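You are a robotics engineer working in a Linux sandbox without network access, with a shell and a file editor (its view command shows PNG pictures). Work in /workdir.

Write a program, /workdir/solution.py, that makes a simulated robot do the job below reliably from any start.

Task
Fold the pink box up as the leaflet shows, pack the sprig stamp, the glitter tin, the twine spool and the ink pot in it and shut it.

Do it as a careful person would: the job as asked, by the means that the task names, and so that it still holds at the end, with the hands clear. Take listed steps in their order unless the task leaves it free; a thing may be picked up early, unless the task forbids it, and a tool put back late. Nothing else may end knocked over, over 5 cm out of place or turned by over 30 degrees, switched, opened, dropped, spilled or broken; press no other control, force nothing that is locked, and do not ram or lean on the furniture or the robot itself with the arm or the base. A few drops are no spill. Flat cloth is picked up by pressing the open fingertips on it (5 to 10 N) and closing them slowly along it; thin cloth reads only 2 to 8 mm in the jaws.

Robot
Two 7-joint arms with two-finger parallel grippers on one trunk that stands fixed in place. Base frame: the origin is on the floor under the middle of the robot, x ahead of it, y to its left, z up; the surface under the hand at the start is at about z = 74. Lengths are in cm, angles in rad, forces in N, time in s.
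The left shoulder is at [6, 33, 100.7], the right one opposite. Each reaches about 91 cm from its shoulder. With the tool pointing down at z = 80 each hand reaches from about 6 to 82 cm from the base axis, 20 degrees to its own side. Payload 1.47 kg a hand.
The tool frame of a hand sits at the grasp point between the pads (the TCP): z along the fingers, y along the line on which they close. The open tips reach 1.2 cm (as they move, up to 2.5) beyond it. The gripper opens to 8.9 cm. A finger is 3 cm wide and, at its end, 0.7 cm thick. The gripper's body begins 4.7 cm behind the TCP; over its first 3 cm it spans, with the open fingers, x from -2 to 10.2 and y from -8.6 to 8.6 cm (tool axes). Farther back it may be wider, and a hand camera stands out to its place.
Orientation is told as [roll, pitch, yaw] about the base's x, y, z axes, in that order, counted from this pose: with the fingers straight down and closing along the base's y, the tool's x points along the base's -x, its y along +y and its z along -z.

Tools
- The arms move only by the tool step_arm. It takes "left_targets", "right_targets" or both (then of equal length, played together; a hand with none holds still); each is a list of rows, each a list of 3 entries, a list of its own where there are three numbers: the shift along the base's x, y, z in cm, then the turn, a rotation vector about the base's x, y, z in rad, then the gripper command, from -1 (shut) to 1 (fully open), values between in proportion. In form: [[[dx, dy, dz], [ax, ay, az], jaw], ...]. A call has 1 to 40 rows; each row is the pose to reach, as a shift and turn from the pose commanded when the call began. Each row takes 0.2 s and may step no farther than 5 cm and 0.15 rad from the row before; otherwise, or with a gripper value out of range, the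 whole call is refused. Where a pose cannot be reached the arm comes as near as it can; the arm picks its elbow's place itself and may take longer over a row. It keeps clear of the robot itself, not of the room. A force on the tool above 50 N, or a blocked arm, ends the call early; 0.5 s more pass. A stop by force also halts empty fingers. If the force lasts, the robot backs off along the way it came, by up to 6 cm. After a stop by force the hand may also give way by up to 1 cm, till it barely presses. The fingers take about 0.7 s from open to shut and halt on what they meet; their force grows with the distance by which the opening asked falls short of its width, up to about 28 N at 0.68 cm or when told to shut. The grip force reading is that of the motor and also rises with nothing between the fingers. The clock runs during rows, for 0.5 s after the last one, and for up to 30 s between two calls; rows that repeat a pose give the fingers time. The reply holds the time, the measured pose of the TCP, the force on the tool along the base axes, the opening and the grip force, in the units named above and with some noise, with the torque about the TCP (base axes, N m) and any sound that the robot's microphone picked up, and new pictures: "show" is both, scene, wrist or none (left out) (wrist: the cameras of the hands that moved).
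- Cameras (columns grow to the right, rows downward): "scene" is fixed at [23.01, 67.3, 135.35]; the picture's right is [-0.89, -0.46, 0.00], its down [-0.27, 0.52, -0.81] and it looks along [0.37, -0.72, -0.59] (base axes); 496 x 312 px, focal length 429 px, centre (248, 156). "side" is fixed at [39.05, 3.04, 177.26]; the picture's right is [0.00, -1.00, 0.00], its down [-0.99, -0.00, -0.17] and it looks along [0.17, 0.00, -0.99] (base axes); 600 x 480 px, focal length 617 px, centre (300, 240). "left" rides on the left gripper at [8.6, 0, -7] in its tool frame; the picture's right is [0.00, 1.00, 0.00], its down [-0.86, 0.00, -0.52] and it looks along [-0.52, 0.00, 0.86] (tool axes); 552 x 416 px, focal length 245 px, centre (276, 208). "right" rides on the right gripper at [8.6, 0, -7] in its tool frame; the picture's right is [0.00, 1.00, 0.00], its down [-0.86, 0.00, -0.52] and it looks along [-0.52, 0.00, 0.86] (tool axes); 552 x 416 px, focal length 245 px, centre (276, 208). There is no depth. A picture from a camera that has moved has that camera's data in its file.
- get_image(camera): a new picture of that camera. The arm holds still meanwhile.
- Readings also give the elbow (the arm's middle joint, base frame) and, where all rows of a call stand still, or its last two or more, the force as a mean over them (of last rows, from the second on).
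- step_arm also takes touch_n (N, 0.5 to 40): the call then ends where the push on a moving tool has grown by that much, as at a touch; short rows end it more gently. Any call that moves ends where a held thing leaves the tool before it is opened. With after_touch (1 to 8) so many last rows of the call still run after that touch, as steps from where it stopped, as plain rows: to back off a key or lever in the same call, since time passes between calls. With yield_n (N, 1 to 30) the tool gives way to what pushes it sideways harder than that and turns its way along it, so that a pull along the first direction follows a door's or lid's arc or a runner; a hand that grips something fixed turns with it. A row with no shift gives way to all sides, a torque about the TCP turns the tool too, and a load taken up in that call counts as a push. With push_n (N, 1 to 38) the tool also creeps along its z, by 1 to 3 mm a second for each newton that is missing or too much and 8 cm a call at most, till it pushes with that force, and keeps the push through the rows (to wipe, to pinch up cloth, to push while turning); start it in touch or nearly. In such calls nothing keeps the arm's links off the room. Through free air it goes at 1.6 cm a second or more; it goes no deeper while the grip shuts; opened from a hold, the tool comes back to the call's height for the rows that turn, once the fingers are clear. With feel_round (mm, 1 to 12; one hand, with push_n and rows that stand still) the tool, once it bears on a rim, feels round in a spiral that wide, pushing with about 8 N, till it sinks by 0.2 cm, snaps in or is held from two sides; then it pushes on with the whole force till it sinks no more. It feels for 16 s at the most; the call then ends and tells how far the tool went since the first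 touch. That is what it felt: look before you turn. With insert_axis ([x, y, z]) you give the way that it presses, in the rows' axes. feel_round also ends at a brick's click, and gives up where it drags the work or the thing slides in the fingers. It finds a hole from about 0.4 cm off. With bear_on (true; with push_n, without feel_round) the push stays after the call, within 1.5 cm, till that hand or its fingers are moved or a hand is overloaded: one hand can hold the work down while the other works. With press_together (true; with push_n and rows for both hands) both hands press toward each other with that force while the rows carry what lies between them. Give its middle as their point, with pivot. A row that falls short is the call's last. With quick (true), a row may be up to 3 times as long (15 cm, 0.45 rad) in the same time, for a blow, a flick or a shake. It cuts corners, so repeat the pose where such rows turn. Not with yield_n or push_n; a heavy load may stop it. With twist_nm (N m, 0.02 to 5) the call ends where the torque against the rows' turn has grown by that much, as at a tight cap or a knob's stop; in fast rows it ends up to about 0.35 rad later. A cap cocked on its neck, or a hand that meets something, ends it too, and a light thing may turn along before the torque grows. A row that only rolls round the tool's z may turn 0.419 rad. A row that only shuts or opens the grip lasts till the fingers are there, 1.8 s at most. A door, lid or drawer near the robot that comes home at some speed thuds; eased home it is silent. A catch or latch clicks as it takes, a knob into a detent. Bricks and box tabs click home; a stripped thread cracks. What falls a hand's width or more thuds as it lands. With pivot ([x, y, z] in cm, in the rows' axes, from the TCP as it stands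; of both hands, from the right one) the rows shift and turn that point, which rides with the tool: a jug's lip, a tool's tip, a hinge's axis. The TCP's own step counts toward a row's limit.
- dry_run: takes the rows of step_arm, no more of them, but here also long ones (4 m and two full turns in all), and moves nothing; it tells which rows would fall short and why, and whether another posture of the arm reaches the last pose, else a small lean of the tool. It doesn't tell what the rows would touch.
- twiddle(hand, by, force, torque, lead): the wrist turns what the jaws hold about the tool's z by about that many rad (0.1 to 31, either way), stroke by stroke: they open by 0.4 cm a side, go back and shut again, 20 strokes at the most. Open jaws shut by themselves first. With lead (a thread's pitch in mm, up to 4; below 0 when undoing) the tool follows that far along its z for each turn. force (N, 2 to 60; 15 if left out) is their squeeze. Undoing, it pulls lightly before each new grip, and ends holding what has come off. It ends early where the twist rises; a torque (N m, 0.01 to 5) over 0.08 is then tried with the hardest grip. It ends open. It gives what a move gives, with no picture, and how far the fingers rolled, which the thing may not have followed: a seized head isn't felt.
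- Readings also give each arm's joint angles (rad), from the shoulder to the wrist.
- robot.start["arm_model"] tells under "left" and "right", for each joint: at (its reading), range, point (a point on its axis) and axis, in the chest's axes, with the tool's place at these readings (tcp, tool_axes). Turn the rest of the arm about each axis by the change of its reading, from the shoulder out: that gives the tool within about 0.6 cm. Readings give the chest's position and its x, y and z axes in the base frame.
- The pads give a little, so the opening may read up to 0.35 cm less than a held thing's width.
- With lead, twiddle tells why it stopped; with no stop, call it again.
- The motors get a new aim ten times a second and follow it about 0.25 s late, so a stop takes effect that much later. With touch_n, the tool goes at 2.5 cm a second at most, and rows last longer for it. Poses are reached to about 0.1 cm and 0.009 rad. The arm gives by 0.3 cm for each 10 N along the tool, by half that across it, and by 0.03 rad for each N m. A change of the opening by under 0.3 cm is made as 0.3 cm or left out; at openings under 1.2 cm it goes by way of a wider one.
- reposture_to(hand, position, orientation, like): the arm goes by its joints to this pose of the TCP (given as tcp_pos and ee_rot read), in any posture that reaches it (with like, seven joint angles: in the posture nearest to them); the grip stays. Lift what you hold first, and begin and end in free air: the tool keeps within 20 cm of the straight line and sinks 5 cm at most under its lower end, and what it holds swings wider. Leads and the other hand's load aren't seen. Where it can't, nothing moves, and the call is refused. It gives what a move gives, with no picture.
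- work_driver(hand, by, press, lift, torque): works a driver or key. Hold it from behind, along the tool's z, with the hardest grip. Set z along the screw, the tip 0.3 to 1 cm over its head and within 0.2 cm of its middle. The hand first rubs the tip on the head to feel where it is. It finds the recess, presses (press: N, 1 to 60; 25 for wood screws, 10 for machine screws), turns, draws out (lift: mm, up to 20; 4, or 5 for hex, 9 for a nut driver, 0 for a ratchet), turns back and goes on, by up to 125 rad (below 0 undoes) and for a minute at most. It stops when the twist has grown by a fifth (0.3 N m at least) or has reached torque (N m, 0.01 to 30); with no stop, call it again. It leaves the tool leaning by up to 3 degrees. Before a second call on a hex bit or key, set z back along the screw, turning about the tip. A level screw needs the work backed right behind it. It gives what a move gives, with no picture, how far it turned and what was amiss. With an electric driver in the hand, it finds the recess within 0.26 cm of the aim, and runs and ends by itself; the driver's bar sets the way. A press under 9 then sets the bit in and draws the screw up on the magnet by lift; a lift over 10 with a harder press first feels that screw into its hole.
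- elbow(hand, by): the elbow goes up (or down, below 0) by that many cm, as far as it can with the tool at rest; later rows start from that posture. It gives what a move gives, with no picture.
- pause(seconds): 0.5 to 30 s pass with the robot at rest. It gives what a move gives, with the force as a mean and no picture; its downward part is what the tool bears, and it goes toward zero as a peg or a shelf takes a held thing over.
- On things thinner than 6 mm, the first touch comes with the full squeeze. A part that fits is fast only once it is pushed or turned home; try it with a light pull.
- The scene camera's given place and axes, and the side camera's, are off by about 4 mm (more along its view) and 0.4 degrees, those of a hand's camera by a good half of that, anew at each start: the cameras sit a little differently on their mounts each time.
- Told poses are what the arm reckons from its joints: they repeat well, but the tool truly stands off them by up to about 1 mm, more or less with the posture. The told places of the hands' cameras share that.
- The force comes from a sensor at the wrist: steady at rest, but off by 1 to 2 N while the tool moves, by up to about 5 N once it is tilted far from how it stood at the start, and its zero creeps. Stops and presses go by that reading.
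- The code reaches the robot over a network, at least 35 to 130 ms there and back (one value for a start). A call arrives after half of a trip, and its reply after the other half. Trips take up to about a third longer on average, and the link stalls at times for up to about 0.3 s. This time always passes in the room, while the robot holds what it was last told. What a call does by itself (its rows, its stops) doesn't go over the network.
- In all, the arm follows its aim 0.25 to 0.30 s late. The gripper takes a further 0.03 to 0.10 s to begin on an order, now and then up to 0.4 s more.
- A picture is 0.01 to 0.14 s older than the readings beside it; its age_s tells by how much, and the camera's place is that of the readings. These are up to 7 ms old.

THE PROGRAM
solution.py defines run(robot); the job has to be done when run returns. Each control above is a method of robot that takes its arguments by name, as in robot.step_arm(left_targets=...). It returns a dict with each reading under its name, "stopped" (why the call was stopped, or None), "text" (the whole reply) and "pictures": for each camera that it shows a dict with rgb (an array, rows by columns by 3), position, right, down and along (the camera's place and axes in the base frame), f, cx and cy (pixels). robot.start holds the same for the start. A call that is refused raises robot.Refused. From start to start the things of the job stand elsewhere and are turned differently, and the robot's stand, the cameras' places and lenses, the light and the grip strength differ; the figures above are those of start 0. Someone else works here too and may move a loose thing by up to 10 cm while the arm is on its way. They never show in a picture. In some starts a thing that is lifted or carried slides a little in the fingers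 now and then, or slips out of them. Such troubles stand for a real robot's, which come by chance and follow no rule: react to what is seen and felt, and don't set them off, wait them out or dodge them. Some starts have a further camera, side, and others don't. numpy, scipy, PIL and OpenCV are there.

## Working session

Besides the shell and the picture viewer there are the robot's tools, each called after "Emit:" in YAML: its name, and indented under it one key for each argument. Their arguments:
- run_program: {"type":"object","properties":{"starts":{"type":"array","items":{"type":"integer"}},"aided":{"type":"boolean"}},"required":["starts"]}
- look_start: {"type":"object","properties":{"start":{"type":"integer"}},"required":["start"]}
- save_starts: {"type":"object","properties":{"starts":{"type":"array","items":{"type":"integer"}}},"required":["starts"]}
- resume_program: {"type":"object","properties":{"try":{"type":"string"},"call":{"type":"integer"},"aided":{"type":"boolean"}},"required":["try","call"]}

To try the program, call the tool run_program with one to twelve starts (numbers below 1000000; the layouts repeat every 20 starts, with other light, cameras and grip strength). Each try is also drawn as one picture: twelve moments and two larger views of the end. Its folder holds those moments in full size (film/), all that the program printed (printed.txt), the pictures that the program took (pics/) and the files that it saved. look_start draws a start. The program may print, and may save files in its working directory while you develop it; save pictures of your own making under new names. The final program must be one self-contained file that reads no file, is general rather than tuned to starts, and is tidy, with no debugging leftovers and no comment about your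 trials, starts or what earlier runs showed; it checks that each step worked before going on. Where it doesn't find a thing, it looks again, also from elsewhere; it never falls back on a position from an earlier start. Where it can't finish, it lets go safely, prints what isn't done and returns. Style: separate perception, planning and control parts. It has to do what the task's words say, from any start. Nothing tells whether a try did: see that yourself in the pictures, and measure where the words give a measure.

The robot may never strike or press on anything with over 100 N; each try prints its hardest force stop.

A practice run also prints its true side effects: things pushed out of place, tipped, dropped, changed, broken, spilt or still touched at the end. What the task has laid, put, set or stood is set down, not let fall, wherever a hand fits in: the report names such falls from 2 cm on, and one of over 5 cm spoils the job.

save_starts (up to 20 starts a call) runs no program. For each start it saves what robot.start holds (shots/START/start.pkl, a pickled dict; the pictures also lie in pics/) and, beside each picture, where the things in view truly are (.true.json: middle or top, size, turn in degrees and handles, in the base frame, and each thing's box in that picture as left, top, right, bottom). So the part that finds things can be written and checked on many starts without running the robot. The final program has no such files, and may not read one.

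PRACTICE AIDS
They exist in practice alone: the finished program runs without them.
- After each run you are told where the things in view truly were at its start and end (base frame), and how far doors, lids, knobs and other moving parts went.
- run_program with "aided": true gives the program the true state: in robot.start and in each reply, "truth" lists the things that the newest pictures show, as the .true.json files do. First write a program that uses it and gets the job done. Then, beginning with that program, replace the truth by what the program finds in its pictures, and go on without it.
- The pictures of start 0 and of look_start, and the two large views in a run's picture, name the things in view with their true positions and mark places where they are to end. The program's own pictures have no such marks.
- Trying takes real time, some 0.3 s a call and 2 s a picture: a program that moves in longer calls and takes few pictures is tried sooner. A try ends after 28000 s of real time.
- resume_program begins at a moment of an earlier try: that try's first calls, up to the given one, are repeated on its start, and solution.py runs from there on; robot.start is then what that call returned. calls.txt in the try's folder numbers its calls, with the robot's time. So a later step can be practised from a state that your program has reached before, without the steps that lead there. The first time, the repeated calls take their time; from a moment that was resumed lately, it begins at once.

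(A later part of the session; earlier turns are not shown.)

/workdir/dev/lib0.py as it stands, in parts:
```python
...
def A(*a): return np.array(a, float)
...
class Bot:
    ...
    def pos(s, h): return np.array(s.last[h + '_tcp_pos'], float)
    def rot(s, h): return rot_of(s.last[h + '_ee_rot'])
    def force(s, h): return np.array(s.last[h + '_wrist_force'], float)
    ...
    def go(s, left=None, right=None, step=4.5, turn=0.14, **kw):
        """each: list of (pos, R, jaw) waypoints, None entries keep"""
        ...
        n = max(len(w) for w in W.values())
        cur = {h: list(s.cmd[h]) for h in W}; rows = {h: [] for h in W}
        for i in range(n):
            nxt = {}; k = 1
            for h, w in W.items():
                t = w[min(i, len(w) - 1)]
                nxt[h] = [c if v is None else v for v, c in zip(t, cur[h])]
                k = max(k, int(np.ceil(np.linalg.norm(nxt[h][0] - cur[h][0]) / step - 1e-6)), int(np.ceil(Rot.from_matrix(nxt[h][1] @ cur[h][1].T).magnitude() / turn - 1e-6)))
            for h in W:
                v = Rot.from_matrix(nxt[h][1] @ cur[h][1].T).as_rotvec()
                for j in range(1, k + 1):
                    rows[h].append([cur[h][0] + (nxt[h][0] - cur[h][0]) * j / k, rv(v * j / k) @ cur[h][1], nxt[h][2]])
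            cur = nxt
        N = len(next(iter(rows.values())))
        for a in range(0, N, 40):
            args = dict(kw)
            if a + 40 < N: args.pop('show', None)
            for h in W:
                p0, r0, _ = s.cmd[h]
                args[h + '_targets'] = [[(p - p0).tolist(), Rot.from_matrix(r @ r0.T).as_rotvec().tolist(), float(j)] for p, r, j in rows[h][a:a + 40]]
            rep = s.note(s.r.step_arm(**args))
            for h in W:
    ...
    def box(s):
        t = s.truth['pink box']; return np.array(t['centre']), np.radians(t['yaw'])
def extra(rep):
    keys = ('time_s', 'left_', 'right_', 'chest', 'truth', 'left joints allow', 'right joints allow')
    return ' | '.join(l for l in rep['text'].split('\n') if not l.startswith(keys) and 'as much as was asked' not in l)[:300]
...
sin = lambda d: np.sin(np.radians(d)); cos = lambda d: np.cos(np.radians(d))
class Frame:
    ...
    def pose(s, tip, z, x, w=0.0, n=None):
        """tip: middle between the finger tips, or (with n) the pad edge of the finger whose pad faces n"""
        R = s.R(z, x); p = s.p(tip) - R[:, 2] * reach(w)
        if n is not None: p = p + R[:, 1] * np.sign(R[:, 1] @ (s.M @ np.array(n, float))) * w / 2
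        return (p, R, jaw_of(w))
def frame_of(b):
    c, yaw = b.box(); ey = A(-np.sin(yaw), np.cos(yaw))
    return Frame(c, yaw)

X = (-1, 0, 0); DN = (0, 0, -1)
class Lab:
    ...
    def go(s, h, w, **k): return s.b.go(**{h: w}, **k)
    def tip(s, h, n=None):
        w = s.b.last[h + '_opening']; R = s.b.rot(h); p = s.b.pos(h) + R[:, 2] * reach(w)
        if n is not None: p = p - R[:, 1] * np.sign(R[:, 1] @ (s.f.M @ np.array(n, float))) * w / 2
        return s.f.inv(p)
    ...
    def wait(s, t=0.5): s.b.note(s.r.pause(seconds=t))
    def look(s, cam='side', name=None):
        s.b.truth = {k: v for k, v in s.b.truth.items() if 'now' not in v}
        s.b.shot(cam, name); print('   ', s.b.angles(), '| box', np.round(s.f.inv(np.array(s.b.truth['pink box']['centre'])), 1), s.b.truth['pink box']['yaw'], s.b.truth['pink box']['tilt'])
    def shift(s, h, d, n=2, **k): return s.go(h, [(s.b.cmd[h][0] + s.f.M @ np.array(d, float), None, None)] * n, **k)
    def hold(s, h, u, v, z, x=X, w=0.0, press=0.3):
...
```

Emit:
run_program:
  starts: [1]
  aided: true

```text
start 1: the program ran to its end; ended at 67 s after 41 calls; force stops 0; side effects: kit box is still touched; picture: runs/005_start1/film.png
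truly, at the start (base frame, cm): pink box middle [50.2, 6.5, 74.1], turned 174.0 degrees; sprig stamp middle [46.7, -33.4, 75.1], turned 28.0 degrees; pink box inside top [50.2, 6.4, 74.3], turned 174.0 degrees; glitter tin middle [70.8, 35.1, 75.0], turned -50.0 degrees; twine spool middle [65.7, -11.8, 75.0], turned -30.0 degrees; ink pot middle [83.6, 27.0, 75.0], turned -155.0 degrees; pink box left lid wing middle [57.9, -15.0, 74.1], turned to 0.0 degrees (shut 90.0, open 0.0); pink box lid flap middle [47.1, -23.1, 74.1], turned to 0.0 degrees (shut 90.0, open 0.0); pink box lid middle [48.1, -13.7, 74.1], turned to 0.0 degrees (shut 90.0, open 0.0); pink box right front ear middle [40.5, 18.3, 74.1], turned to -0.0 degrees (shut 90.0, open 0.0); pink box inner wall middle [51.9, 22.0, 74.1], turned to 0.0 degrees (shut 90.0, open 0.0); pink box left back ear middle [60.0, -4.9, 74.1], turned to 0.0 degrees (shut 90.0, open 0.0); pink box wall top middle [51.6, 19.5, 74.1], turned to -0.0 degrees (shut 90.0, open 0.0); pink box front wall middle [51.3, 16.9, 74.1], turned to -0.0 degrees (shut 90.0, open 0.0); pink box back wall middle [49.1, -3.8, 74.1], turned to -0.0 degrees (shut 90.0, open 0.0); pink box right lid wing middle [38.2, -12.9, 74.1], turned to 0.0 degrees (shut 90.0, open 0.0)
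truly, at the end (base frame, cm): pink box middle [50.5, 5.2, 74.1], turned 180.0 degrees; pink box inside top [50.5, 5.0, 74.3], turned 180.0 degrees; glitter tin middle [70.8, 35.1, 75.0], turned -50.0 degrees; twine spool middle [65.7, -11.8, 75.0], turned -30.0 degrees; ink pot middle [83.6, 27.0, 75.0], turned -155.0 degrees; pink box right front ear middle [39.6, 15.8, 74.8], turned to 11.7 degrees (shut 90.0, open 0.0); pink box back wall middle [50.5, -5.3, 74.2], turned to 0.0 degrees (shut 90.0, open 0.0); pink box left back ear middle [61.3, -5.2, 74.2], turned to 0.1 degrees (shut 90.0, open 0.0); pink box right side middle [39.6, 5.2, 74.2], turned to 1.0 degrees (shut 90.0, open 0.0); pink box front wall middle [50.5, 15.6, 74.2], turned to 0.0 degrees (shut 90.0, open 0.0); pink box left side middle [61.4, 5.1, 74.2], turned to 0.0 degrees (shut 90.0, open 0.0); pink box wall top middle [50.5, 18.2, 74.2], turned to -0.0 degrees (shut 90.0, open 0.0); pink box inner wall middle [50.5, 20.7, 74.2], turned to -0.0 degrees (shut 90.0, open 0.0); pink box right back ear middle [39.6, -5.2, 74.2], turned to 0.0 degrees (shut 90.0, open 0.0); pink box lid middle [50.4, -15.2, 74.2], turned to -0.0 degrees (shut 90.0, open 0.0); pink box left lid wing middle [60.3, -15.5, 74.2], turned to 0.0 degrees (shut 90.0, open 0.0)
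truly, parts that move: pink box left lid wing turns from 90 (shut) to 0 (open) degrees: 0 at the start, 0 to 0 on the way, 0 at the end; pink box lid flap turns from 90 (shut) to 0 (open) degrees: 0 at the start, 0 to 0 on the way, 0 at the end; pink box lid turns from 90 (shut) to 0 (open) degrees: 0 at the start, 0 to 0 on the way, -0 at the end; pink box right front ear turns from 90 (shut) to 0 (open) degrees: -0 at the start, -0 to 30.7 on the way, 11.7 at the end; pink box inner wall turns from 90 (shut) to 0 (open) degrees: 0 at the start, 0 to 0 on the way, -0 at the end; pink box left back ear turns from 90 (shut) to 0 (open) degrees: 0 at the start, 0 to 0.1 on the way, 0.1 at the end; pink box wall top turns from 90 (shut) to 0 (open) degrees: -0 at the start, -0 to -0 on the way, -0 at the end; pink box front wall turns from 90 (shut) to 0 (open) degrees: -0 at the start, -0 to -0 on the way, 0 at the end
above tip [-10.87 -14.33   0.1 ] f [0.  0.2 0.1] other [ 0.1 -0.1  0.1] 
hold tip [1.96 5.96 0.44] f [-0.8 -0.2  3. ] other [0.1 0.1 0.2] 
hold tip [1.96 5.97 0.4 ] f [-1.6  0.4  7.7] other [0.  0.2 0.2] 
hold tip [1.95 5.96 0.39] f [-2.8  1.8 11.9] other [0.1 0.1 0.1] 
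edge tip [-10.92 -13.81   0.08] f [ 0.4 -0.1  0.1] other [-2.8  1.6 11.9] 
edge tip [-10.95 -13.7    0.09] f [-0.3 -2.6  0.2] other [-2.5  1.8 11.8] 
edge tip [-10.98 -13.6    0.09] f [-1.6 -4.2  0.8] other [-2.3  2.2 11.6] 
arc 2 tip [-11.   -13.51   0.24] f [-1.8 -4.6  0.3] other [-2.1  3.6 12.8] 
arc 4 tip [-10.99 -13.46   0.39] f [-1.3 -3.7  0.3] other [-2.1  3.6 12.6] 
arc 7 tip [-11.   -13.43   0.7 ] f [-1.3 -4.2  0.4] other [-2.1  3.4 12.5] 
    Rfront_ear=6 | box [0.1 0.1 0.1] 175.0 0
arc 10 tip [-11.   -13.37   0.99] f [-1.5 -3.   0.2] other [-1.8  3.3 12.7] 
arc 15 tip [-11.   -13.28   1.47] f [-1.1 -3.8  0.5] other [-1.7  3.5 12.4] 
arc 20 tip [-11.01 -13.12   1.99] f [-1.9 -3.8  1. ] other [-1.5  3.3 12.4] 
arc 30 tip [-10.99 -12.67   2.9 ] f [-1.9 -3.7  1.3] other [-1.5  3.6 12.2] 
    Rfront_ear=29 | box [0.2 0.1 0.1] 175.0 0
push tip [-10.99 -12.36   3.09] f [-3.1 -7.4  3.9] other [-0.1  3.9 12.3] 
push tip [-11.1  -10.62   3.19] f [ -5.3 -11.7   7.3] other [ 3.5  5.8 11.4] 
push tip [-10.89  -7.97   3.  ] f [0.  0.  0.1] other [ 2.   2.8 11.2] 
    Rfront_ear=12 Rside=1 | box [0.6 1.4 0.1] 180.0 0
    Rfront_ear=12 Rside=1 | box [0.5 1.4 0.1] 180.0 0
push tip [-10.87  -6.95   3.03] f [ 0.2 -0.1  0.1] other [ 1.9  2.6 10.9] 
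    Rfront_ear=12 Rside=1 | box [0.5 1.4 0.1] 180.0 0
    Rfront_ear=12 Rside=1 | box [0.5 1.4 0.1] 180.0 0
push tip [-10.92  -5.95   2.99] f [-0.  -0.2  0.1] other [ 1.8  2.2 10.9] 
    Rside=1 Rfront_ear=12 | box [0.5 1.4 0.1] 180.0 0
    Rfront_ear=12 Rside=1 | box [0.4 1.4 0.1] 180.0 0
push tip [-10.85  -4.97   3.01] f [ 0.2 -0.1  0.2] other [ 1.8  1.9 10.8] 
    Rside=1 Rfront_ear=12 | box [0.4 1.4 0.1] 180.0 0
    Rfront_ear=12 Rside=1 | box [0.4 1.4 0.1] 180.0 0
push tip [-10.94  -3.46   2.98] f [0.4 0.1 0.1] other [ 1.7  1.7 11. ] 
    Rside=1 Rfront_ear=12 | box [0.4 1.4 0.1] 180.0 0
    Rfront_ear=12 Rside=1 | box [0.4 1.4 0.1] 180.0 0
    Rfront_ear=12 Rside=1 | box [0.4 1.3 0.1] 180.0 0
```

```bash
cd /workdir
cat > dev/e2.py <<'E'
def run(robot):
    l = Lab(robot); b, f, F, L, go = l.b, l.f, l.F, l.L, l.go
    zf = (0, sin(6), -cos(6)); W = 8.89; n = (0, 1, 0); u = -10.9
    st = lambda t: l.st(t, F, n)
    P = lambda v, z: f.pose((u, v, z), zf, X, W, n)
    go(F, [P(-14.4, 8), P(-14.4, 1), P(-14.4, 0.1)])
    zl = (0, -sin(35), -cos(35))
    go(L, [f.pose((5, 7, 6), zl, X), f.pose((5, 7, 1), zl, X)] + [f.pose((5, 7, -0.2), zl, X)] * 3); l.st('hold', L)
    z0 = 0.1
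    go(F, [P(-13.8, z0), P(-13.5, z0), P(-13.4, z0), P(-13.4, z0)]); st('edge')
    def arc(th, r): return P(-7.8 - r * cos(th) - 0.15 * sin(th), 0.1 + r * sin(th) - 0.0 * cos(th))
    go(F, [arc(th, 5.55) for th in (2, 5, 10, 15, 20)] + [arc(25, 5.55)] * 2); st('25')
    go(F, [arc(th, 5.55) for th in (30, 35, 40)] + [arc(45, 5.55)] * 2); st('45'); l.look(F)
    go(F, [P(-13, 3.9)] * 2); l.look(F)
    go(F, [arc(20, 6.3), arc(20, 4.8)] + [arc(th, 4.8) for th in (30, 40, 50, 60, 70)] + [arc(70, 4.8)] * 2); st('70'); l.look(F)
    go(F, [arc(40, 4.8)] * 2); l.look(F)
    for T in (90, 105, 120, 140):
        go(F, [arc(th, 4.8) for th in range(50, T, 10)] + [arc(T, 4.8)] * 2); st(T); l.look(F)
        go(F, [arc(th, 4.8) for th in range(T, 49, -10)]); l.look(F)
    l.wait(25); l.look(F, 'c3')
E
cat dev/lib0.py dev/e2.py > solution.py
```

```text
(no output)
```

Emit:
run_program:
  starts: [1]
  aided: true

```text
start 1: the program ran to its end; ended at 62 s after 30 calls; force stops 0; side effects: kit box is still touched; picture: runs/006_start1/film.png
truly, at the start (base frame, cm): pink box middle [50.2, 6.5, 74.1], turned 174.0 degrees; sprig stamp middle [46.7, -33.4, 75.1], turned 28.0 degrees; pink box inside top [50.2, 6.4, 74.3], turned 174.0 degrees; glitter tin middle [70.8, 35.1, 75.0], turned -50.0 degrees; twine spool middle [65.7, -11.8, 75.0], turned -30.0 degrees; ink pot middle [83.6, 27.0, 75.0], turned -155.0 degrees; pink box left lid wing middle [57.9, -15.0, 74.1], turned to 0.0 degrees (shut 90.0, open 0.0); pink box lid flap middle [47.1, -23.1, 74.1], turned to 0.0 degrees (shut 90.0, open 0.0); pink box lid middle [48.1, -13.7, 74.1], turned to 0.0 degrees (shut 90.0, open 0.0); pink box right front ear middle [40.5, 18.3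, 74.1], turned to -0.0 degrees (shut 90.0, open 0.0); pink box inner wall middle [51.9, 22.0, 74.1], turned to 0.0 degrees (shut 90.0, open 0.0); pink box left back ear middle [60.0, -4.9, 74.1], turned to 0.0 degrees (shut 90.0, open 0.0); pink box wall top middle [51.6, 19.5, 74.1], turned to -0.0 degrees (shut 90.0, open 0.0); pink box front wall middle [51.3, 16.9, 74.1], turned to -0.0 degrees (shut 90.0, open 0.0); pink box back wall middle [49.1, -3.8, 74.1], turned to -0.0 degrees (shut 90.0, open 0.0); pink box right lid wing middle [38.2, -12.9, 74.1], turned to 0.0 degrees (shut 90.0, open 0.0)
truly, at the end (base frame, cm): pink box middle [50.4, 6.7, 74.1], turned 174.0 degrees; sprig stamp middle [46.7, -33.4, 75.1], turned 28.0 degrees; pink box inside top [50.4, 6.5, 74.3], turned 174.0 degrees; glitter tin middle [70.8, 35.1, 75.0], turned -50.0 degrees; twine spool middle [65.7, -11.8, 75.0], turned -30.0 degrees; ink pot middle [83.6, 27.0, 75.0], turned -155.0 degrees; pink box back wall middle [49.3, -3.7, 74.1], turned to 0.0 degrees (shut 90.0, open 0.0); pink box left back ear middle [60.2, -4.8, 74.2], turned to 0.0 degrees (shut 90.0, open 0.0); pink box right front ear middle [40.7, 18.4, 74.2], turned to -0.0 degrees (shut 90.0, open 0.0); pink box right side middle [39.6, 7.8, 74.2], turned to 0.0 degrees (shut 90.0, open 0.0); pink box left side middle [61.3, 5.5, 74.2], turned to 0.0 degrees (shut 90.0, open 0.0); pink box front wall middle [51.5, 17.0, 74.2], turned to -0.0 degrees (shut 90.0, open 0.0); pink box lid middle [48.3, -13.6, 74.2], turned to -0.0 degrees (shut 90.0, open 0.0); pink box left lid wing middle [58.2, -14.9, 74.1], turned to 0.0 degrees (shut 90.0, open 0.0); pink box wall top middle [51.7, 19.6, 74.2], turned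 to -0.0 degrees (shut 90.0, open 0.0); pink box inner wall middle [52.0, 22.1, 74.2], turned to -0.0 degrees (shut 90.0, open 0.0)
truly, parts that move: pink box left lid wing turns from 90 (shut) to 0 (open) degrees: 0 at the start, 0 to 0 on the way, 0 at the end; pink box lid flap turns from 90 (shut) to 0 (open) degrees: 0 at the start, 0 to 0 on the way, 0 at the end; pink box lid turns from 90 (shut) to 0 (open) degrees: 0 at the start, 0 to 0 on the way, -0 at the end; pink box right front ear turns from 90 (shut) to 0 (open) degrees: -0 at the start, -0 to -0 on the way, -0 at the end; pink box inner wall turns from 90 (shut) to 0 (open) degrees: 0 at the start, 0 to 0 on the way, -0 at the end; pink box left back ear turns from 90 (shut) to 0 (open) degrees: 0 at the start, 0 to 0 on the way, 0 at the end; pink box wall top turns from 90 (shut) to 0 (open) degrees: -0 at the start, -0 to -0 on the way, -0 at the end; pink box front wall turns from 90 (shut) to 0 (open) degrees: -0 at the start, -0 to -0 on the way, -0 at the end
hold tip [5.05 6.91 0.46] f [-2.1  2.  12.2] other [0.  0.1 0.1] 
edge tip [-10.87 -13.54   0.31] f [-1.3 -3.4  5.7] other [-1.9  1.8 12.1] 
25 tip [-10.95 -12.85   2.4 ] f [ 0.1 -0.1 -0.1] other [-1.9  2.  12.3] 
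45 tip [-10.92 -11.8    4.  ] f [-0.2 -0.1  0.1] other [-1.6  1.4 12. ] 
     | box [ 0.2 -0.1  0.1] 174.0 0
     | box [ 0.2 -0.1  0.1] 174.0 0
70 tip [-10.92  -9.53   4.6 ] f [ 0.1 -0.   0.2] other [-1.6  1.5 11.9] 
     | box [ 0.2 -0.1  0.1] 174.0 0
     | box [ 0.2 -0.1  0.1] 174.0 0
90 tip [-10.95  -7.93   4.94] f [ 0.1 -0.   0.1] other [-1.6  1.3 11.9] 
     | box [ 0.2 -0.1  0.1] 174.0 0
     | box [ 0.2 -0.1  0.1] 174.0 0
105 tip [-10.88  -6.66   4.73] f [-0.1  0.1  0.2] other [-1.4  1.2 11.8] 
     | box [ 0.2 -0.1  0.1] 174.0 0
     | box [ 0.2 -0.2  0.1] 174.0 0
120 tip [-10.88  -5.46   4.23] f [ 0.1 -0.   0.1] other [-0.9  0.9 11.6] 
     | box [ 0.2 -0.2  0.1] 174.0 0
     | box [ 0.2 -0.2  0.1] 174.0 0
140 tip [-10.84  -4.2    3.22] f [0. 0. 0.] other [-1.   0.9 11.7] 
     | box [ 0.2 -0.2  0.1] 174.0 0
     | box [ 0.2 -0.2  0.1] 174.0 0
     | box [ 0.2 -0.2  0.1] 174.0 0
```

```bash
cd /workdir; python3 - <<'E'
s=open('dev/e2.py').read()
s=s.replace("zf = (0, sin(6), -cos(6))","zf = (0, sin(3.5), -cos(3.5))").replace("z0 = 0.1\n","z0 = -0.12\n")
s=s.replace("go(F, [P(-13.8, z0), P(-13.5, z0), P(-13.4, z0), P(-13.4, z0)]); st('edge')","go(F, [P(-14.4, z0)] * 3); st('table'); go(F, [P(-13.8, z0), P(-13.5, z0), P(-13.4, z0), P(-13.4, z0)]); st('edge')")
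s=s.replace("st('25')","st('25')\n    if abs(b.force(F)[1]) < 0.5: return")
open('dev/e2.py','w').write(s)
E
cat dev/lib0.py dev/e2.py > solution.py
```

```text
(no output)
```

Emit:
run_program:
  starts: [1]
  aided: true

```text
start 1: the program ran to its end; ended at 63 s after 31 calls; force stops 0; side effects: kit box is still touched; picture: runs/007_start1/film.png
truly, at the start (base frame, cm): pink box middle [50.2, 6.5, 74.1], turned 174.0 degrees; sprig stamp middle [46.7, -33.4, 75.1], turned 28.0 degrees; pink box inside top [50.2, 6.4, 74.3], turned 174.0 degrees; glitter tin middle [70.8, 35.1, 75.0], turned -50.0 degrees; twine spool middle [65.7, -11.8, 75.0], turned -30.0 degrees; ink pot middle [83.6, 27.0, 75.0], turned -155.0 degrees; pink box left lid wing middle [57.9, -15.0, 74.1], turned to 0.0 degrees (shut 90.0, open 0.0); pink box lid flap middle [47.1, -23.1, 74.1], turned to 0.0 degrees (shut 90.0, open 0.0); pink box lid middle [48.1, -13.7, 74.1], turned to 0.0 degrees (shut 90.0, open 0.0); pink box right front ear middle [40.5, 18.3, 74.1], turned to -0.0 degrees (shut 90.0, open 0.0); pink box inner wall middle [51.9, 22.0, 74.1], turned to 0.0 degrees (shut 90.0, open 0.0); pink box left back ear middle [60.0, -4.9, 74.1], turned to 0.0 degrees (shut 90.0, open 0.0); pink box wall top middle [51.6, 19.5, 74.1], turned to -0.0 degrees (shut 90.0, open 0.0); pink box front wall middle [51.3, 16.9, 74.1], turned to -0.0 degrees (shut 90.0, open 0.0); pink box back wall middle [49.1, -3.8, 74.1], turned to -0.0 degrees (shut 90.0, open 0.0); pink box right lid wing middle [38.2, -12.9, 74.1], turned to 0.0 degrees (shut 90.0, open 0.0)
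truly, at the end (base frame, cm): pink box middle [50.3, 6.6, 74.1], turned 175.0 degrees; sprig stamp middle [46.7, -33.4, 75.1], turned 28.0 degrees; pink box inside top [50.3, 6.4, 74.3], turned 175.0 degrees; glitter tin middle [70.8, 35.1, 75.0], turned -50.0 degrees; twine spool middle [65.7, -11.8, 75.0], turned -30.0 degrees; ink pot middle [83.6, 27.0, 75.0], turned -155.0 degrees; pink box back wall middle [49.4, -3.8, 74.1], turned to 0.0 degrees (shut 90.0, open 0.0); pink box right front ear middle [40.4, 18.1, 74.9], turned to 15.3 degrees (shut 90.0, open 0.0); pink box left back ear middle [60.2, -4.7, 74.2], turned to 0.0 degrees (shut 90.0, open 0.0); pink box right side middle [39.5, 7.6, 74.2], turned to 0.1 degrees (shut 90.0, open 0.0); pink box left side middle [61.2, 5.6, 74.2], turned to 0.0 degrees (shut 90.0, open 0.0); pink box front wall middle [51.3, 17.0, 74.2], turned to -0.0 degrees (shut 90.0, open 0.0); pink box lid middle [48.5, -13.7, 74.2], turned to -0.0 degrees (shut 90.0, open 0.0); pink box left lid wing middle [58.4, -14.8, 74.1], turned to 0.0 degrees (shut 90.0, open 0.0); pink box wall top middle [51.5, 19.6, 74.2], turned to -0.0 degrees (shut 90.0, open 0.0); pink box inner wall middle [51.7, 22.1, 74.2], turned to -0.0 degrees (shut 90.0, open 0.0)
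truly, parts that move: pink box left lid wing turns from 90 (shut) to 0 (open) degrees: 0 at the start, 0 to 0 on the way, 0 at the end; pink box lid flap turns from 90 (shut) to 0 (open) degrees: 0 at the start, 0 to 0 on the way, 0 at the end; pink box lid turns from 90 (shut) to 0 (open) degrees: 0 at the start, 0 to 0 on the way, -0 at the end; pink box right front ear turns from 90 (shut) to 0 (open) degrees: -0 at the start, -0 to 43.1 on the way, 15.3 at the end; pink box inner wall turns from 90 (shut) to 0 (open) degrees: 0 at the start, 0 to 0 on the way, -0 at the end; pink box left back ear turns from 90 (shut) to 0 (open) degrees: 0 at the start, 0 to 0 on the way, 0 at the end; pink box wall top turns from 90 (shut) to 0 (open) degrees: -0 at the start, -0 to -0 on the way, -0 at the end; pink box front wall turns from 90 (shut) to 0 (open) degrees: -0 at the start, -0 to -0 on the way, -0 at the end
hold tip [5.06 6.93 0.44] f [-2.3  2.9 12.7] other [ 0.   0.3 -0.1] 
table tip [-10.93 -14.34   0.04] f [-0.8 -0.   3.5] other [-2.4  2.5 12.5] 
edge tip [-10.92 -13.75   0.07] f [-1.2 -6.   4.3] other [-1.5  2.5 12.2] 
25 tip [-11.   -13.01   2.4 ] f [-1.3 -2.1  0.4] other [-1.4  3.  12.4] 
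45 tip [-10.95 -11.88   4.08] f [-0.6 -3.1  1.9] other [-1.2  2.9 12.3] 
    Rfront_ear=43 | box [ 0.1 -0.   0.1] 175.0 0
    Rfront_ear=17 | box [ 0.1 -0.   0.1] 175.0 0
70 tip [-10.87  -9.51   4.65] f [0.  0.2 0. ] other [-0.9  2.5 12.2] 
    Rfront_ear=15 | box [ 0.1 -0.   0.1] 175.0 0
    Rfront_ear=15 | box [ 0.1 -0.   0.1] 175.0 0
90 tip [-10.92  -7.89   4.89] f [0.  0.1 0. ] other [-0.9  1.9 12.1] 
    Rfront_ear=15 | box [ 0.1 -0.   0.1] 175.0 0
    Rfront_ear=15 | box [ 0.1 -0.   0.1] 175.0 0
105 tip [-10.86  -6.66   4.71] f [-0.  -0.1  0.2] other [-0.6  1.6 11.9] 
    Rfront_ear=15 | box [ 0.1 -0.1  0.1] 175.0 0
    Rfront_ear=15 | box [ 0.1 -0.1  0.1] 175.0 0
120 tip [-10.88  -5.51   4.23] f [0.  0.  0.3] other [-0.5  1.5 11.8] 
    Rfront_ear=15 | box [ 0.1 -0.1  0.1] 175.0 0
    Rfront_ear=15 | box [ 0.1 -0.1  0.1] 175.0 0
140 tip [-10.92  -4.2    3.19] f [-0.1 -0.1  0. ] other [-0.5  1.1 11.8] 
    Rfront_ear=15 | box [ 0.1 -0.1  0.1] 175.0 0
    Rfront_ear=15 | box [ 0.1 -0.1  0.1] 175.0 0
    Rfront_ear=15 | box [ 0.1 -0.1  0.1] 175.0 0
```

```bash
cd /workdir; cat > dev/e2.py <<'E'
def run(robot):
    l = Lab(robot); b, f, F, L, go = l.b, l.f, l.F, l.L, l.go
    zf = (0, sin(3.5), -cos(3.5)); W = 8.89; n = (0, 1, 0); u = -10.9
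    st = lambda t: l.st(t, F, n)
    P = lambda v, z: f.pose((u, v, z), zf, X, W, n)
    go(F, [P(-14.4, 8), P(-14.4, 1), P(-14.4, 0.1)])
    zl = (0, -sin(35), -cos(35))
    go(L, [f.pose((5, 7, 6), zl, X), f.pose((5, 7, 1), zl, X)] + [f.pose((5, 7, -0.2), zl, X)] * 3)
    z0 = -0.12
    go(F, [P(-14.4, z0)] * 2 + [P(-13.8, z0), P(-13.5, z0), P(-13.4, z0), P(-13.4, z0)]); st('edge')
    def arc(th, r, dz=0): return P(-7.8 - r * cos(th) - 0.15 * sin(th), 0.1 + r * sin(th) - dz)
    go(F, [arc(th, 5.55) for th in (2, 5, 10, 15, 20, 25, 30)] + [arc(35, 5.55)] * 2); st('35')
    go(F, [P(-14.2, 3.2), P(-14.2, 0.1)]); l.look(F)
    def path(th):
        return arc(th, 5.7, min(1.2, 5.7 * sin(th))) if th <= 90 else arc(th, 4.5)
    for T in (70, 90, 105, 120, 140, 160):
        go(F, [path(th) for th in range(10, T, 10)] + [path(T)] * 3); st(T); l.look(F)
        if T == 90: l.wait(5); st('after 5s')
        go(F, [path(th) for th in range(T, 9, -10)] + [P(-14.2, 0.1)]); l.look(F)
    l.wait(25); l.look(F, 'c3')
E
cat dev/lib0.py dev/e2.py > solution.py
```

```text
(no output)
```

Emit:
run_program:
  starts: [1]
  aided: true

```text
start 1: the program ran to its end; ended at 84 s after 33 calls; force stops 0; side effects: kit box is still touched; picture: runs/008_start1/film.png
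truly, at the start (base frame, cm): pink box middle [50.2, 6.5, 74.1], turned 174.0 degrees; sprig stamp middle [46.7, -33.4, 75.1], turned 28.0 degrees; pink box inside top [50.2, 6.4, 74.3], turned 174.0 degrees; glitter tin middle [70.8, 35.1, 75.0], turned -50.0 degrees; twine spool middle [65.7, -11.8, 75.0], turned -30.0 degrees; ink pot middle [83.6, 27.0, 75.0], turned -155.0 degrees; pink box left lid wing middle [57.9, -15.0, 74.1], turned to 0.0 degrees (shut 90.0, open 0.0); pink box lid flap middle [47.1, -23.1, 74.1], turned to 0.0 degrees (shut 90.0, open 0.0); pink box lid middle [48.1, -13.7, 74.1], turned to 0.0 degrees (shut 90.0, open 0.0); pink box right front ear middle [40.5, 18.3, 74.1], turned to -0.0 degrees (shut 90.0, open 0.0); pink box inner wall middle [51.9, 22.0, 74.1], turned to 0.0 degrees (shut 90.0, open 0.0); pink box left back ear middle [60.0, -4.9, 74.1], turned to 0.0 degrees (shut 90.0, open 0.0); pink box wall top middle [51.6, 19.5, 74.1], turned to -0.0 degrees (shut 90.0, open 0.0); pink box front wall middle [51.3, 16.9, 74.1], turned to -0.0 degrees (shut 90.0, open 0.0); pink box back wall middle [49.1, -3.8, 74.1], turned to -0.0 degrees (shut 90.0, open 0.0); pink box right lid wing middle [38.2, -12.9, 74.1], turned to 0.0 degrees (shut 90.0, open 0.0)
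truly, at the end (base frame, cm): pink box middle [50.3, 6.6, 74.1], turned 175.0 degrees; sprig stamp middle [46.7, -33.4, 75.1], turned 28.0 degrees; pink box inside top [50.3, 6.4, 74.3], turned 175.0 degrees; glitter tin middle [70.8, 35.1, 75.0], turned -50.0 degrees; twine spool middle [65.7, -11.8, 75.0], turned -30.0 degrees; ink pot middle [83.6, 27.0, 75.0], turned -155.0 degrees; pink box right front ear middle [40.1, 15.5, 77.0], turned to 85.5 degrees (shut 90.0, open 0.0); pink box back wall middle [49.4, -3.8, 74.1], turned to 0.0 degrees (shut 90.0, open 0.0); pink box left back ear middle [60.3, -4.7, 74.2], turned to 0.0 degrees (shut 90.0, open 0.0); pink box right side middle [39.4, 7.5, 74.2], turned to 0.0 degrees (shut 90.0, open 0.0); pink box left side middle [61.2, 5.6, 74.2], turned to 0.0 degrees (shut 90.0, open 0.0); pink box front wall middle [51.2, 17.0, 74.2], turned to -0.0 degrees (shut 90.0, open 0.0); pink box wall top middle [51.4, 19.5, 74.2], turned to -0.0 degrees (shut 90.0, open 0.0); pink box inner wall middle [51.6, 22.1, 74.2], turned to -0.0 degrees (shut 90.0, open 0.0); pink box lid middle [48.5, -13.7, 74.2], turned to -0.0 degrees (shut 90.0, open 0.0); pink box left lid wing middle [58.4, -14.8, 74.1], turned to 0.0 degrees (shut 90.0, open 0.0)
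truly, parts that move: pink box left lid wing turns from 90 (shut) to 0 (open) degrees: 0 at the start, 0 to 0 on the way, 0 at the end; pink box lid flap turns from 90 (shut) to 0 (open) degrees: 0 at the start, 0 to 0 on the way, 0 at the end; pink box lid turns from 90 (shut) to 0 (open) degrees: 0 at the start, 0 to 0 on the way, -0 at the end; pink box right front ear turns from 90 (shut) to 0 (open) degrees: -0 at the start, -0 to 161.4 on the way, 85.5 at the end; pink box inner wall turns from 90 (shut) to 0 (open) degrees: 0 at the start, 0 to 0 on the way, -0 at the end; pink box left back ear turns from 90 (shut) to 0 (open) degrees: 0 at the start, 0 to 0 on the way, 0 at the end; pink box wall top turns from 90 (shut) to 0 (open) degrees: -0 at the start, -0 to -0 on the way, -0 at the end; pink box front wall turns from 90 (shut) to 0 (open) degrees: -0 at the start, -0 to -0 on the way, -0 at the end
edge tip [-10.94 -13.74   0.05] f [-1.5 -6.4  4.7] other [-1.7  2.6 12.4] 
35 tip [-10.94 -12.52   3.28] f [-1.1 -3.3  1.4] other [-1.3  2.9 12.5] 
    Rfront_ear=11 | box [ 0.1 -0.   0.1] 175.0 0
70 tip [-10.95  -9.84   4.23] f [-0.2 -0.6  0.4] other [-1.   2.6 12.3] 
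    Rfront_ear=68 | box [ 0.1 -0.   0.1] 175.0 0
    Rfront_ear=34 | box [ 0.1 -0.   0.1] 175.0 0
90 tip [-10.93  -7.92   4.59] f [ 0.3 -0.3 -0.2] other [-0.7  2.1 12.1] 
    Rfront_ear=89 | box [ 0.1 -0.   0.1] 175.0 0
after 5s tip [-10.94  -7.94   4.6 ] f [ 0.  -0.6  0. ] other [-0.7  1.6 12.1] 
    Rfront_ear=50 | box [ 0.1 -0.   0.1] 175.0 0
105 tip [-10.91  -6.79   4.5 ] f [ 0.1 -0.4 -0.3] other [-0.5  1.5 11.8] 
    Rfront_ear=103 | box [ 0.1 -0.   0.1] 175.0 0
    Rfront_ear=55 | box [ 0.1 -0.1  0.1] 175.0 0
120 tip [-10.96  -5.61   4.01] f [-0.1 -0.4 -0.1] other [-0.4  1.1 11.7] 
    Rfront_ear=119 | box [ 0.1 -0.1  0.1] 175.0 0
    Rfront_ear=62 | box [ 0.1 -0.1  0.1] 175.0 0
140 tip [-10.94  -4.41   3.01] f [ 0.4 -0.1  0.8] other [-0.2  0.8 11.7] 
    Rfront_ear=140 | box [ 0.1 -0.1  0.1] 175.0 0
    Rfront_ear=73 | box [ 0.1 -0.1  0.1] 175.0 0
160 tip [-10.94  -3.59   1.64] f [0.  0.1 0.7] other [-0.3  0.9 11.7] 
    Rfront_ear=161 | box [ 0.1 -0.1  0.1] 175.0 0
    Rfront_ear=86 | box [ 0.1 -0.1  0.1] 175.0 0
    Rfront_ear=86 | box [ 0.1 -0.1  0.1] 175.0 0
```

```bash
cd /workdir
cat >> dev/lib0.py <<'E'
class Flap:
    """hinge point (u, v), outward direction, length; camera side x"""
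    def __init__(s, l, h, H, o, L, x, w=8.89, tilt=3.5):
        s.l, s.h, s.L, s.x, s.w = l, h, L, x, w; s.H = A(H[0], H[1], 0); s.o = A(o[0], o[1], 0)
        s.z = -s.o * sin(tilt) - A(0, 0, cos(tilt))
    def P(s, d, z): return s.l.f.pose(s.H + s.o * d + A(0, 0, z), s.z, s.x, s.w, -s.o)
    def arc(s, th, r, dz=0): return s.P(r * cos(th) + 0.15 * sin(th), 0.1 + r * sin(th) - dz)
    def path(s, th, h=1.0): return s.arc(th, s.L, min(h, s.L * sin(th))) if th <= 90 else s.arc(th, s.L - h)
    def st(s, t):
        l = s.l; q = l.tip(s.h, -s.o) - s.H; F = l.f.M.T @ l.b.force(s.h); o = l.L if s.h == l.F else l.F
        print(t, f'd {q @ s.o:.2f} z {q[2]:.2f} r {np.hypot(q @ s.o, q[2] - 0.1):.2f} fo {F @ s.o:.1f} fz {F[2]:.1f} hold {l.b.force(o)[2]:.1f}', extra(l.b.last))
    def come(s, z=9): s.l.go(s.h, [s.P(s.L + 0.9, z), s.P(s.L + 0.9, 1), s.P(s.L + 0.9, 0.1)])
    def lift(s, bite=0.3, top=35):
        go = lambda w, **k: s.l.go(s.h, w, **k)
        go([s.P(s.L + 0.7, -0.05)] * 2 + [s.P(s.L + 0.2, -0.05), s.P(s.L - bite, -0.05)] + [s.P(s.L - bite, -0.05)] * 2); s.st('edge')
        go([s.arc(th, s.L - bite) for th in (1, 3, 6, 10, 15, 20, 25, 30, 35, 40) if th < top] + [s.arc(top, s.L - bite)] * 2); s.st('lifted')
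    def drop(s, top=35): s.l.go(s.h, [s.P(s.L + 0.7, s.L * sin(top)), s.P(s.L + 0.7, 0.1)])
    def fold(s, T, start=10): s.l.go(s.h, [s.path(th) for th in range(start, T, 10)] + [s.path(T)] * 3); s.st(f'fold {T}')
    def back(s, T, to=40): s.l.go(s.h, [s.path(th) for th in range(T, to - 1, -10)])
def press(l, h, u, v, z, x=X, w=0.0, depth=0.6, top=7):
    l.go(h, [l.f.pose((u, v, top), z, x, w), l.f.pose((u, v, 1), z, x, w)] + [l.f.pose((u, v, 0.4 - depth), z, x, w)] * 3); l.st('hold', h)
E
cat > dev/e3.py <<'E'
def run(robot):
    l = Lab(robot); b, f, F, L, go = l.b, l.f, l.F, l.L, l.go
    s = Flap(l, F, (-8.65, -3), (-1, 0), 4.5, (0, 1, 0), w=5.5, tilt=5)
    s.come()
    press(l, L, 4, 7, (0, -sin(35), -cos(35)), depth=1.1)
    s.lift(0.35); l.look(); s.drop(); l.look()
    for T, t in ((90, 0), (90, 10), (90, 30), (90, 60), (90, 120)):
        s.fold(T, 10 if t == 0 else 30)
        while t > 0: l.wait(min(t, 30)); t -= 30; s.st('held')
        s.back(T, 30); l.look()
    l.wait(30); l.look()
E
cat dev/lib0.py dev/e3.py > solution.py
```

```text
(no output)
```

Emit:
run_program:
  starts: [1]
  aided: true

```text
start 1: the program ran to its end; ended at 293 s after 32 calls; force stops 0; side effects: kit box is still touched; kit box back is still touched; picture: runs/009_start1/film.png
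truly, at the start (base frame, cm): pink box middle [50.2, 6.5, 74.1], turned 174.0 degrees; sprig stamp middle [46.7, -33.4, 75.1], turned 28.0 degrees; pink box inside top [50.2, 6.4, 74.3], turned 174.0 degrees; glitter tin middle [70.8, 35.1, 75.0], turned -50.0 degrees; twine spool middle [65.7, -11.8, 75.0], turned -30.0 degrees; ink pot middle [83.6, 27.0, 75.0], turned -155.0 degrees; pink box left lid wing middle [57.9, -15.0, 74.1], turned to 0.0 degrees (shut 90.0, open 0.0); pink box lid flap middle [47.1, -23.1, 74.1], turned to 0.0 degrees (shut 90.0, open 0.0); pink box lid middle [48.1, -13.7, 74.1], turned to 0.0 degrees (shut 90.0, open 0.0); pink box right front ear middle [40.5, 18.3, 74.1], turned to -0.0 degrees (shut 90.0, open 0.0); pink box inner wall middle [51.9, 22.0, 74.1], turned to 0.0 degrees (shut 90.0, open 0.0); pink box left back ear middle [60.0, -4.9, 74.1], turned to 0.0 degrees (shut 90.0, open 0.0); pink box wall top middle [51.6, 19.5, 74.1], turned to -0.0 degrees (shut 90.0, open 0.0); pink box front wall middle [51.3, 16.9, 74.1], turned to -0.0 degrees (shut 90.0, open 0.0); pink box back wall middle [49.1, -3.8, 74.1], turned to -0.0 degrees (shut 90.0, open 0.0); pink box right lid wing middle [38.2, -12.9, 74.1], turned to 0.0 degrees (shut 90.0, open 0.0)
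truly, at the end (base frame, cm): pink box middle [50.7, 6.8, 74.1], turned 174.0 degrees; sprig stamp middle [46.7, -33.4, 75.1], turned 28.0 degrees; pink box inside top [50.6, 6.6, 74.3], turned 174.0 degrees; glitter tin middle [70.8, 35.1, 75.0], turned -50.0 degrees; twine spool middle [65.7, -11.8, 75.0], turned -30.0 degrees; ink pot middle [83.6, 27.0, 75.0], turned -155.0 degrees; pink box right side middle [39.8, 7.9, 74.2], turned to 0.9 degrees (shut 90.0, open 0.0); pink box back wall middle [49.6, -3.6, 74.1], turned to 0.0 degrees (shut 90.0, open 0.0); pink box left back ear middle [60.4, -4.7, 74.2], turned to 0.1 degrees (shut 90.0, open 0.0); pink box right front ear middle [40.9, 18.5, 74.2], turned to -0.0 degrees (shut 90.0, open 0.0); pink box left side middle [61.5, 5.6, 74.2], turned to 0.0 degrees (shut 90.0, open 0.0); pink box lid middle [48.6, -13.4, 74.2], turned to -0.0 degrees (shut 90.0, open 0.0); pink box front wall middle [51.8, 17.1, 74.2], turned to -0.0 degrees (shut 90.0, open 0.0); pink box right back ear middle [38.8, -2.4, 74.2], turned to 0.0 degrees (shut 90.0, open 0.0); pink box left lid wing middle [58.4, -14.8, 74.2], turned to 0.0 degrees (shut 90.0, open 0.0); pink box wall top middle [52.0, 19.7, 74.2], turned to -0.0 degrees (shut 90.0, open 0.0)
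truly, parts that move: pink box left lid wing turns from 90 (shut) to 0 (open) degrees: 0 at the start, 0 to 0 on the way, 0 at the end; pink box lid flap turns from 90 (shut) to 0 (open) degrees: 0 at the start, 0 to 0 on the way, 0 at the end; pink box lid turns from 90 (shut) to 0 (open) degrees: 0 at the start, 0 to 0 on the way, -0 at the end; pink box right front ear turns from 90 (shut) to 0 (open) degrees: -0 at the start, -0 to -0 on the way, -0 at the end; pink box inner wall turns from 90 (shut) to 0 (open) degrees: 0 at the start, 0 to 0 on the way, 0 at the end; pink box left back ear turns from 90 (shut) to 0 (open) degrees: 0 at the start, 0 to 0.1 on the way, 0.1 at the end; pink box wall top turns from 90 (shut) to 0 (open) degrees: -0 at the start, -0 to -0 on the way, -0 at the end; pink box front wall turns from 90 (shut) to 0 (open) degrees: -0 at the start, -0 to -0 on the way, -0 at the end
hold tip [4.04 6.78 0.42] f [-3.9  3.4 20.4] other [0.3 0.1 0.2] 
edge d 4.23 z 0.06 r 4.23 fo 1.6 fz 3.0 hold 19.9 
lifted d 3.45 z 2.52 r 4.22 fo 0.1 fz 0.2 hold 20.0 
    Rside=1 | box [ 0.3 -0.2  0.1] 174.0 0
    Rside=1 | box [ 0.3 -0.2  0.1] 174.0 0
fold 90 d 0.19 z 3.58 r 3.49 fo -0.0 fz 0.2 hold 20.0 
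    Rside=1 | box [ 0.3 -0.2  0.1] 174.0 0
fold 90 d 0.16 z 3.59 r 3.50 fo -0.0 fz 0.1 hold 19.5 
held d 0.16 z 3.59 r 3.50 fo 0.1 fz 0.1 hold 19.3 
    Rside=1 | box [ 0.4 -0.3  0.1] 174.0 0
fold 90 d 0.18 z 3.63 r 3.54 fo -0.0 fz -0.2 hold 19.0 
held d 0.19 z 3.64 r 3.55 fo -0.1 fz 0.0 hold 18.6 
    Rside=1 | box [ 0.4 -0.3  0.1] 174.0 0
fold 90 d 0.15 z 3.62 r 3.53 fo -0.1 fz 0.1 hold 18.9 
held d 0.15 z 3.63 r 3.54 fo -0.3 fz -0.1 hold 18.7 
held d 0.15 z 3.62 r 3.53 fo -0.4 fz 0.0 hold 18.5 
    Rside=1 | box [ 0.5 -0.4  0.1] 174.0 0
fold 90 d 0.17 z 3.59 r 3.50 fo -0.5 fz 0.0 hold 18.5 
held d 0.17 z 3.60 r 3.51 fo -0.3 fz 0.0 hold 18.5 
held d 0.17 z 3.60 r 3.51 fo -0.4 fz 0.1 hold 18.5 
held d 0.17 z 3.60 r 3.51 fo -0.4 fz 0.1 hold 18.4 
held d 0.17 z 3.60 r 3.51 fo -0.2 fz 0.3 hold 18.3 
    Rside=1 | box [ 0.5 -0.4  0.1] 174.0 0
    Rside=1 | box [ 0.5 -0.4  0.1] 174.0 0
```

```bash
cd /workdir
python3 - <<'E'
s=open('dev/lib0.py').read()
s=s.replace("""            for h in W:
                s.cmd[h] = list(rows[h][a:a + 40][-1])
""","""            for h in W:
                s.cmd[h] = list(rows[h][a:a + 40][-1])
                if not rep['stopped']:
                    with open('log.jsonl', 'a') as fh: fh.write(json.dumps(dict(h=h, cp=s.cmd[h][0].tolist(), cr=s.cmd[h][1].tolist(), p=s.pos(h).tolist(), r=s.rot(h).tolist(), f=rep[h + '_wrist_force'], m=rep[h + '_moment'], q=rep[h + '_joint angles'], w=rep[h + '_opening'], jaw=s.cmd[h][2])) + '\\n')
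""")
s=s.replace("""def frame_of(b):
    c, yaw = b.box(); ey = A(-np.sin(yaw), np.cos(yaw))
    return Frame(c, yaw)
""","""PIV = {'back wall': (0, 8.17), 'front wall': (0, -8.15), 'right side': (8.65, 0), 'left side': (-8.65, 0)}
FLAT = {'lid': (0, 12.67), 'lid flap': (0, 27.97), 'left lid wing': (-8.2, 20.35), 'right lid wing': (8.2, 20.35), 'wall top': (0, -12.64), 'inner wall': (0, -13.33),
        'left back ear': (-10.98, 7.82), 'right back ear': (10.98, 7.82), 'left front ear': (-10.98, -7.82), 'right front ear': (10.98, -7.82)}
def frame_of(b):
    c, yaw = b.box(); P, Q = [(0, 0)], [c[:2]]
    for n, q in {**PIV, **FLAT}.items():
        t = b.truth.get('pink box ' + n)
        if t and t['pivot'][2] < 74.25: P.append(q); Q.append(t['pivot'][:2])
    P, Q = np.array(P, float), np.array(Q, float)
    if len(P) >= 3:
        a, d = P - P.mean(0), Q - Q.mean(0); y = np.arctan2((a[:, 0] * d[:, 1] - a[:, 1] * d[:, 0]).sum(), (a * d).sum())
        yaw = yaw + np.clip((y - yaw + np.pi) % (2 * np.pi) - np.pi, -0.009, 0.009)
        c = Q.mean(0) - np.array([[np.cos(yaw), -np.sin(yaw)], [np.sin(yaw), np.cos(yaw)]]) @ P.mean(0)
    return Frame(c, yaw)
""")
s=s.replace("""    def shift(s, h, d""","""    def refit(s, cam='side', name=None):
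        s.look(cam, name); g = frame_of(s.b); s.f.o, s.f.M = g.o, g.M
    def shift(s, h, d""")
s=s.replace("""        go([s.P(s.L + 0.7, -0.05)] * 2 + [s.P(s.L + 0.2, -0.05), s.P(s.L - bite, -0.05)] + [s.P(s.L - bite, -0.05)] * 2); s.st('edge')
""","""        go([s.P(s.L + 0.7, -0.05)] * 2 + [s.P(s.L + 0.2, -0.05), s.P(s.L - bite, -0.05)] + [s.P(s.L - bite, -0.05)] * 2); s.st('edge')
        while (s.l.f.M.T @ s.l.b.force(s.h)) @ s.o < s.L * 0 + (4.5 if s.L < 5 else 3) and bite < 1: bite += 0.12; go([s.P(s.L - bite, -0.05)] * 3); s.st('edge')
""")
s=s.replace("s.st('lifted')","s.st('lifted')\n        return (s.l.f.M.T @ s.l.b.force(s.h)) @ s.o > 0.8")
open('dev/lib0.py','w').write(s)
s=open('dev/e3.py').read()
s=s.replace("    s.lift(0.35); l.look(); s.drop(); l.look()","    l.refit()\n    if not s.lift(0.35): return\n    l.look(); s.drop(); l.look()").replace("(90, 0), (90, 10), (90, 30), (90, 60), (90, 120)","(90, 0), (90, 10), (90, 30), (90, 60)").replace("    l.wait(30); l.look()","")
open('dev/e3.py','w').write(s)
E
cat dev/lib0.py dev/e3.py > solution.py
```

```text
(no output)
```

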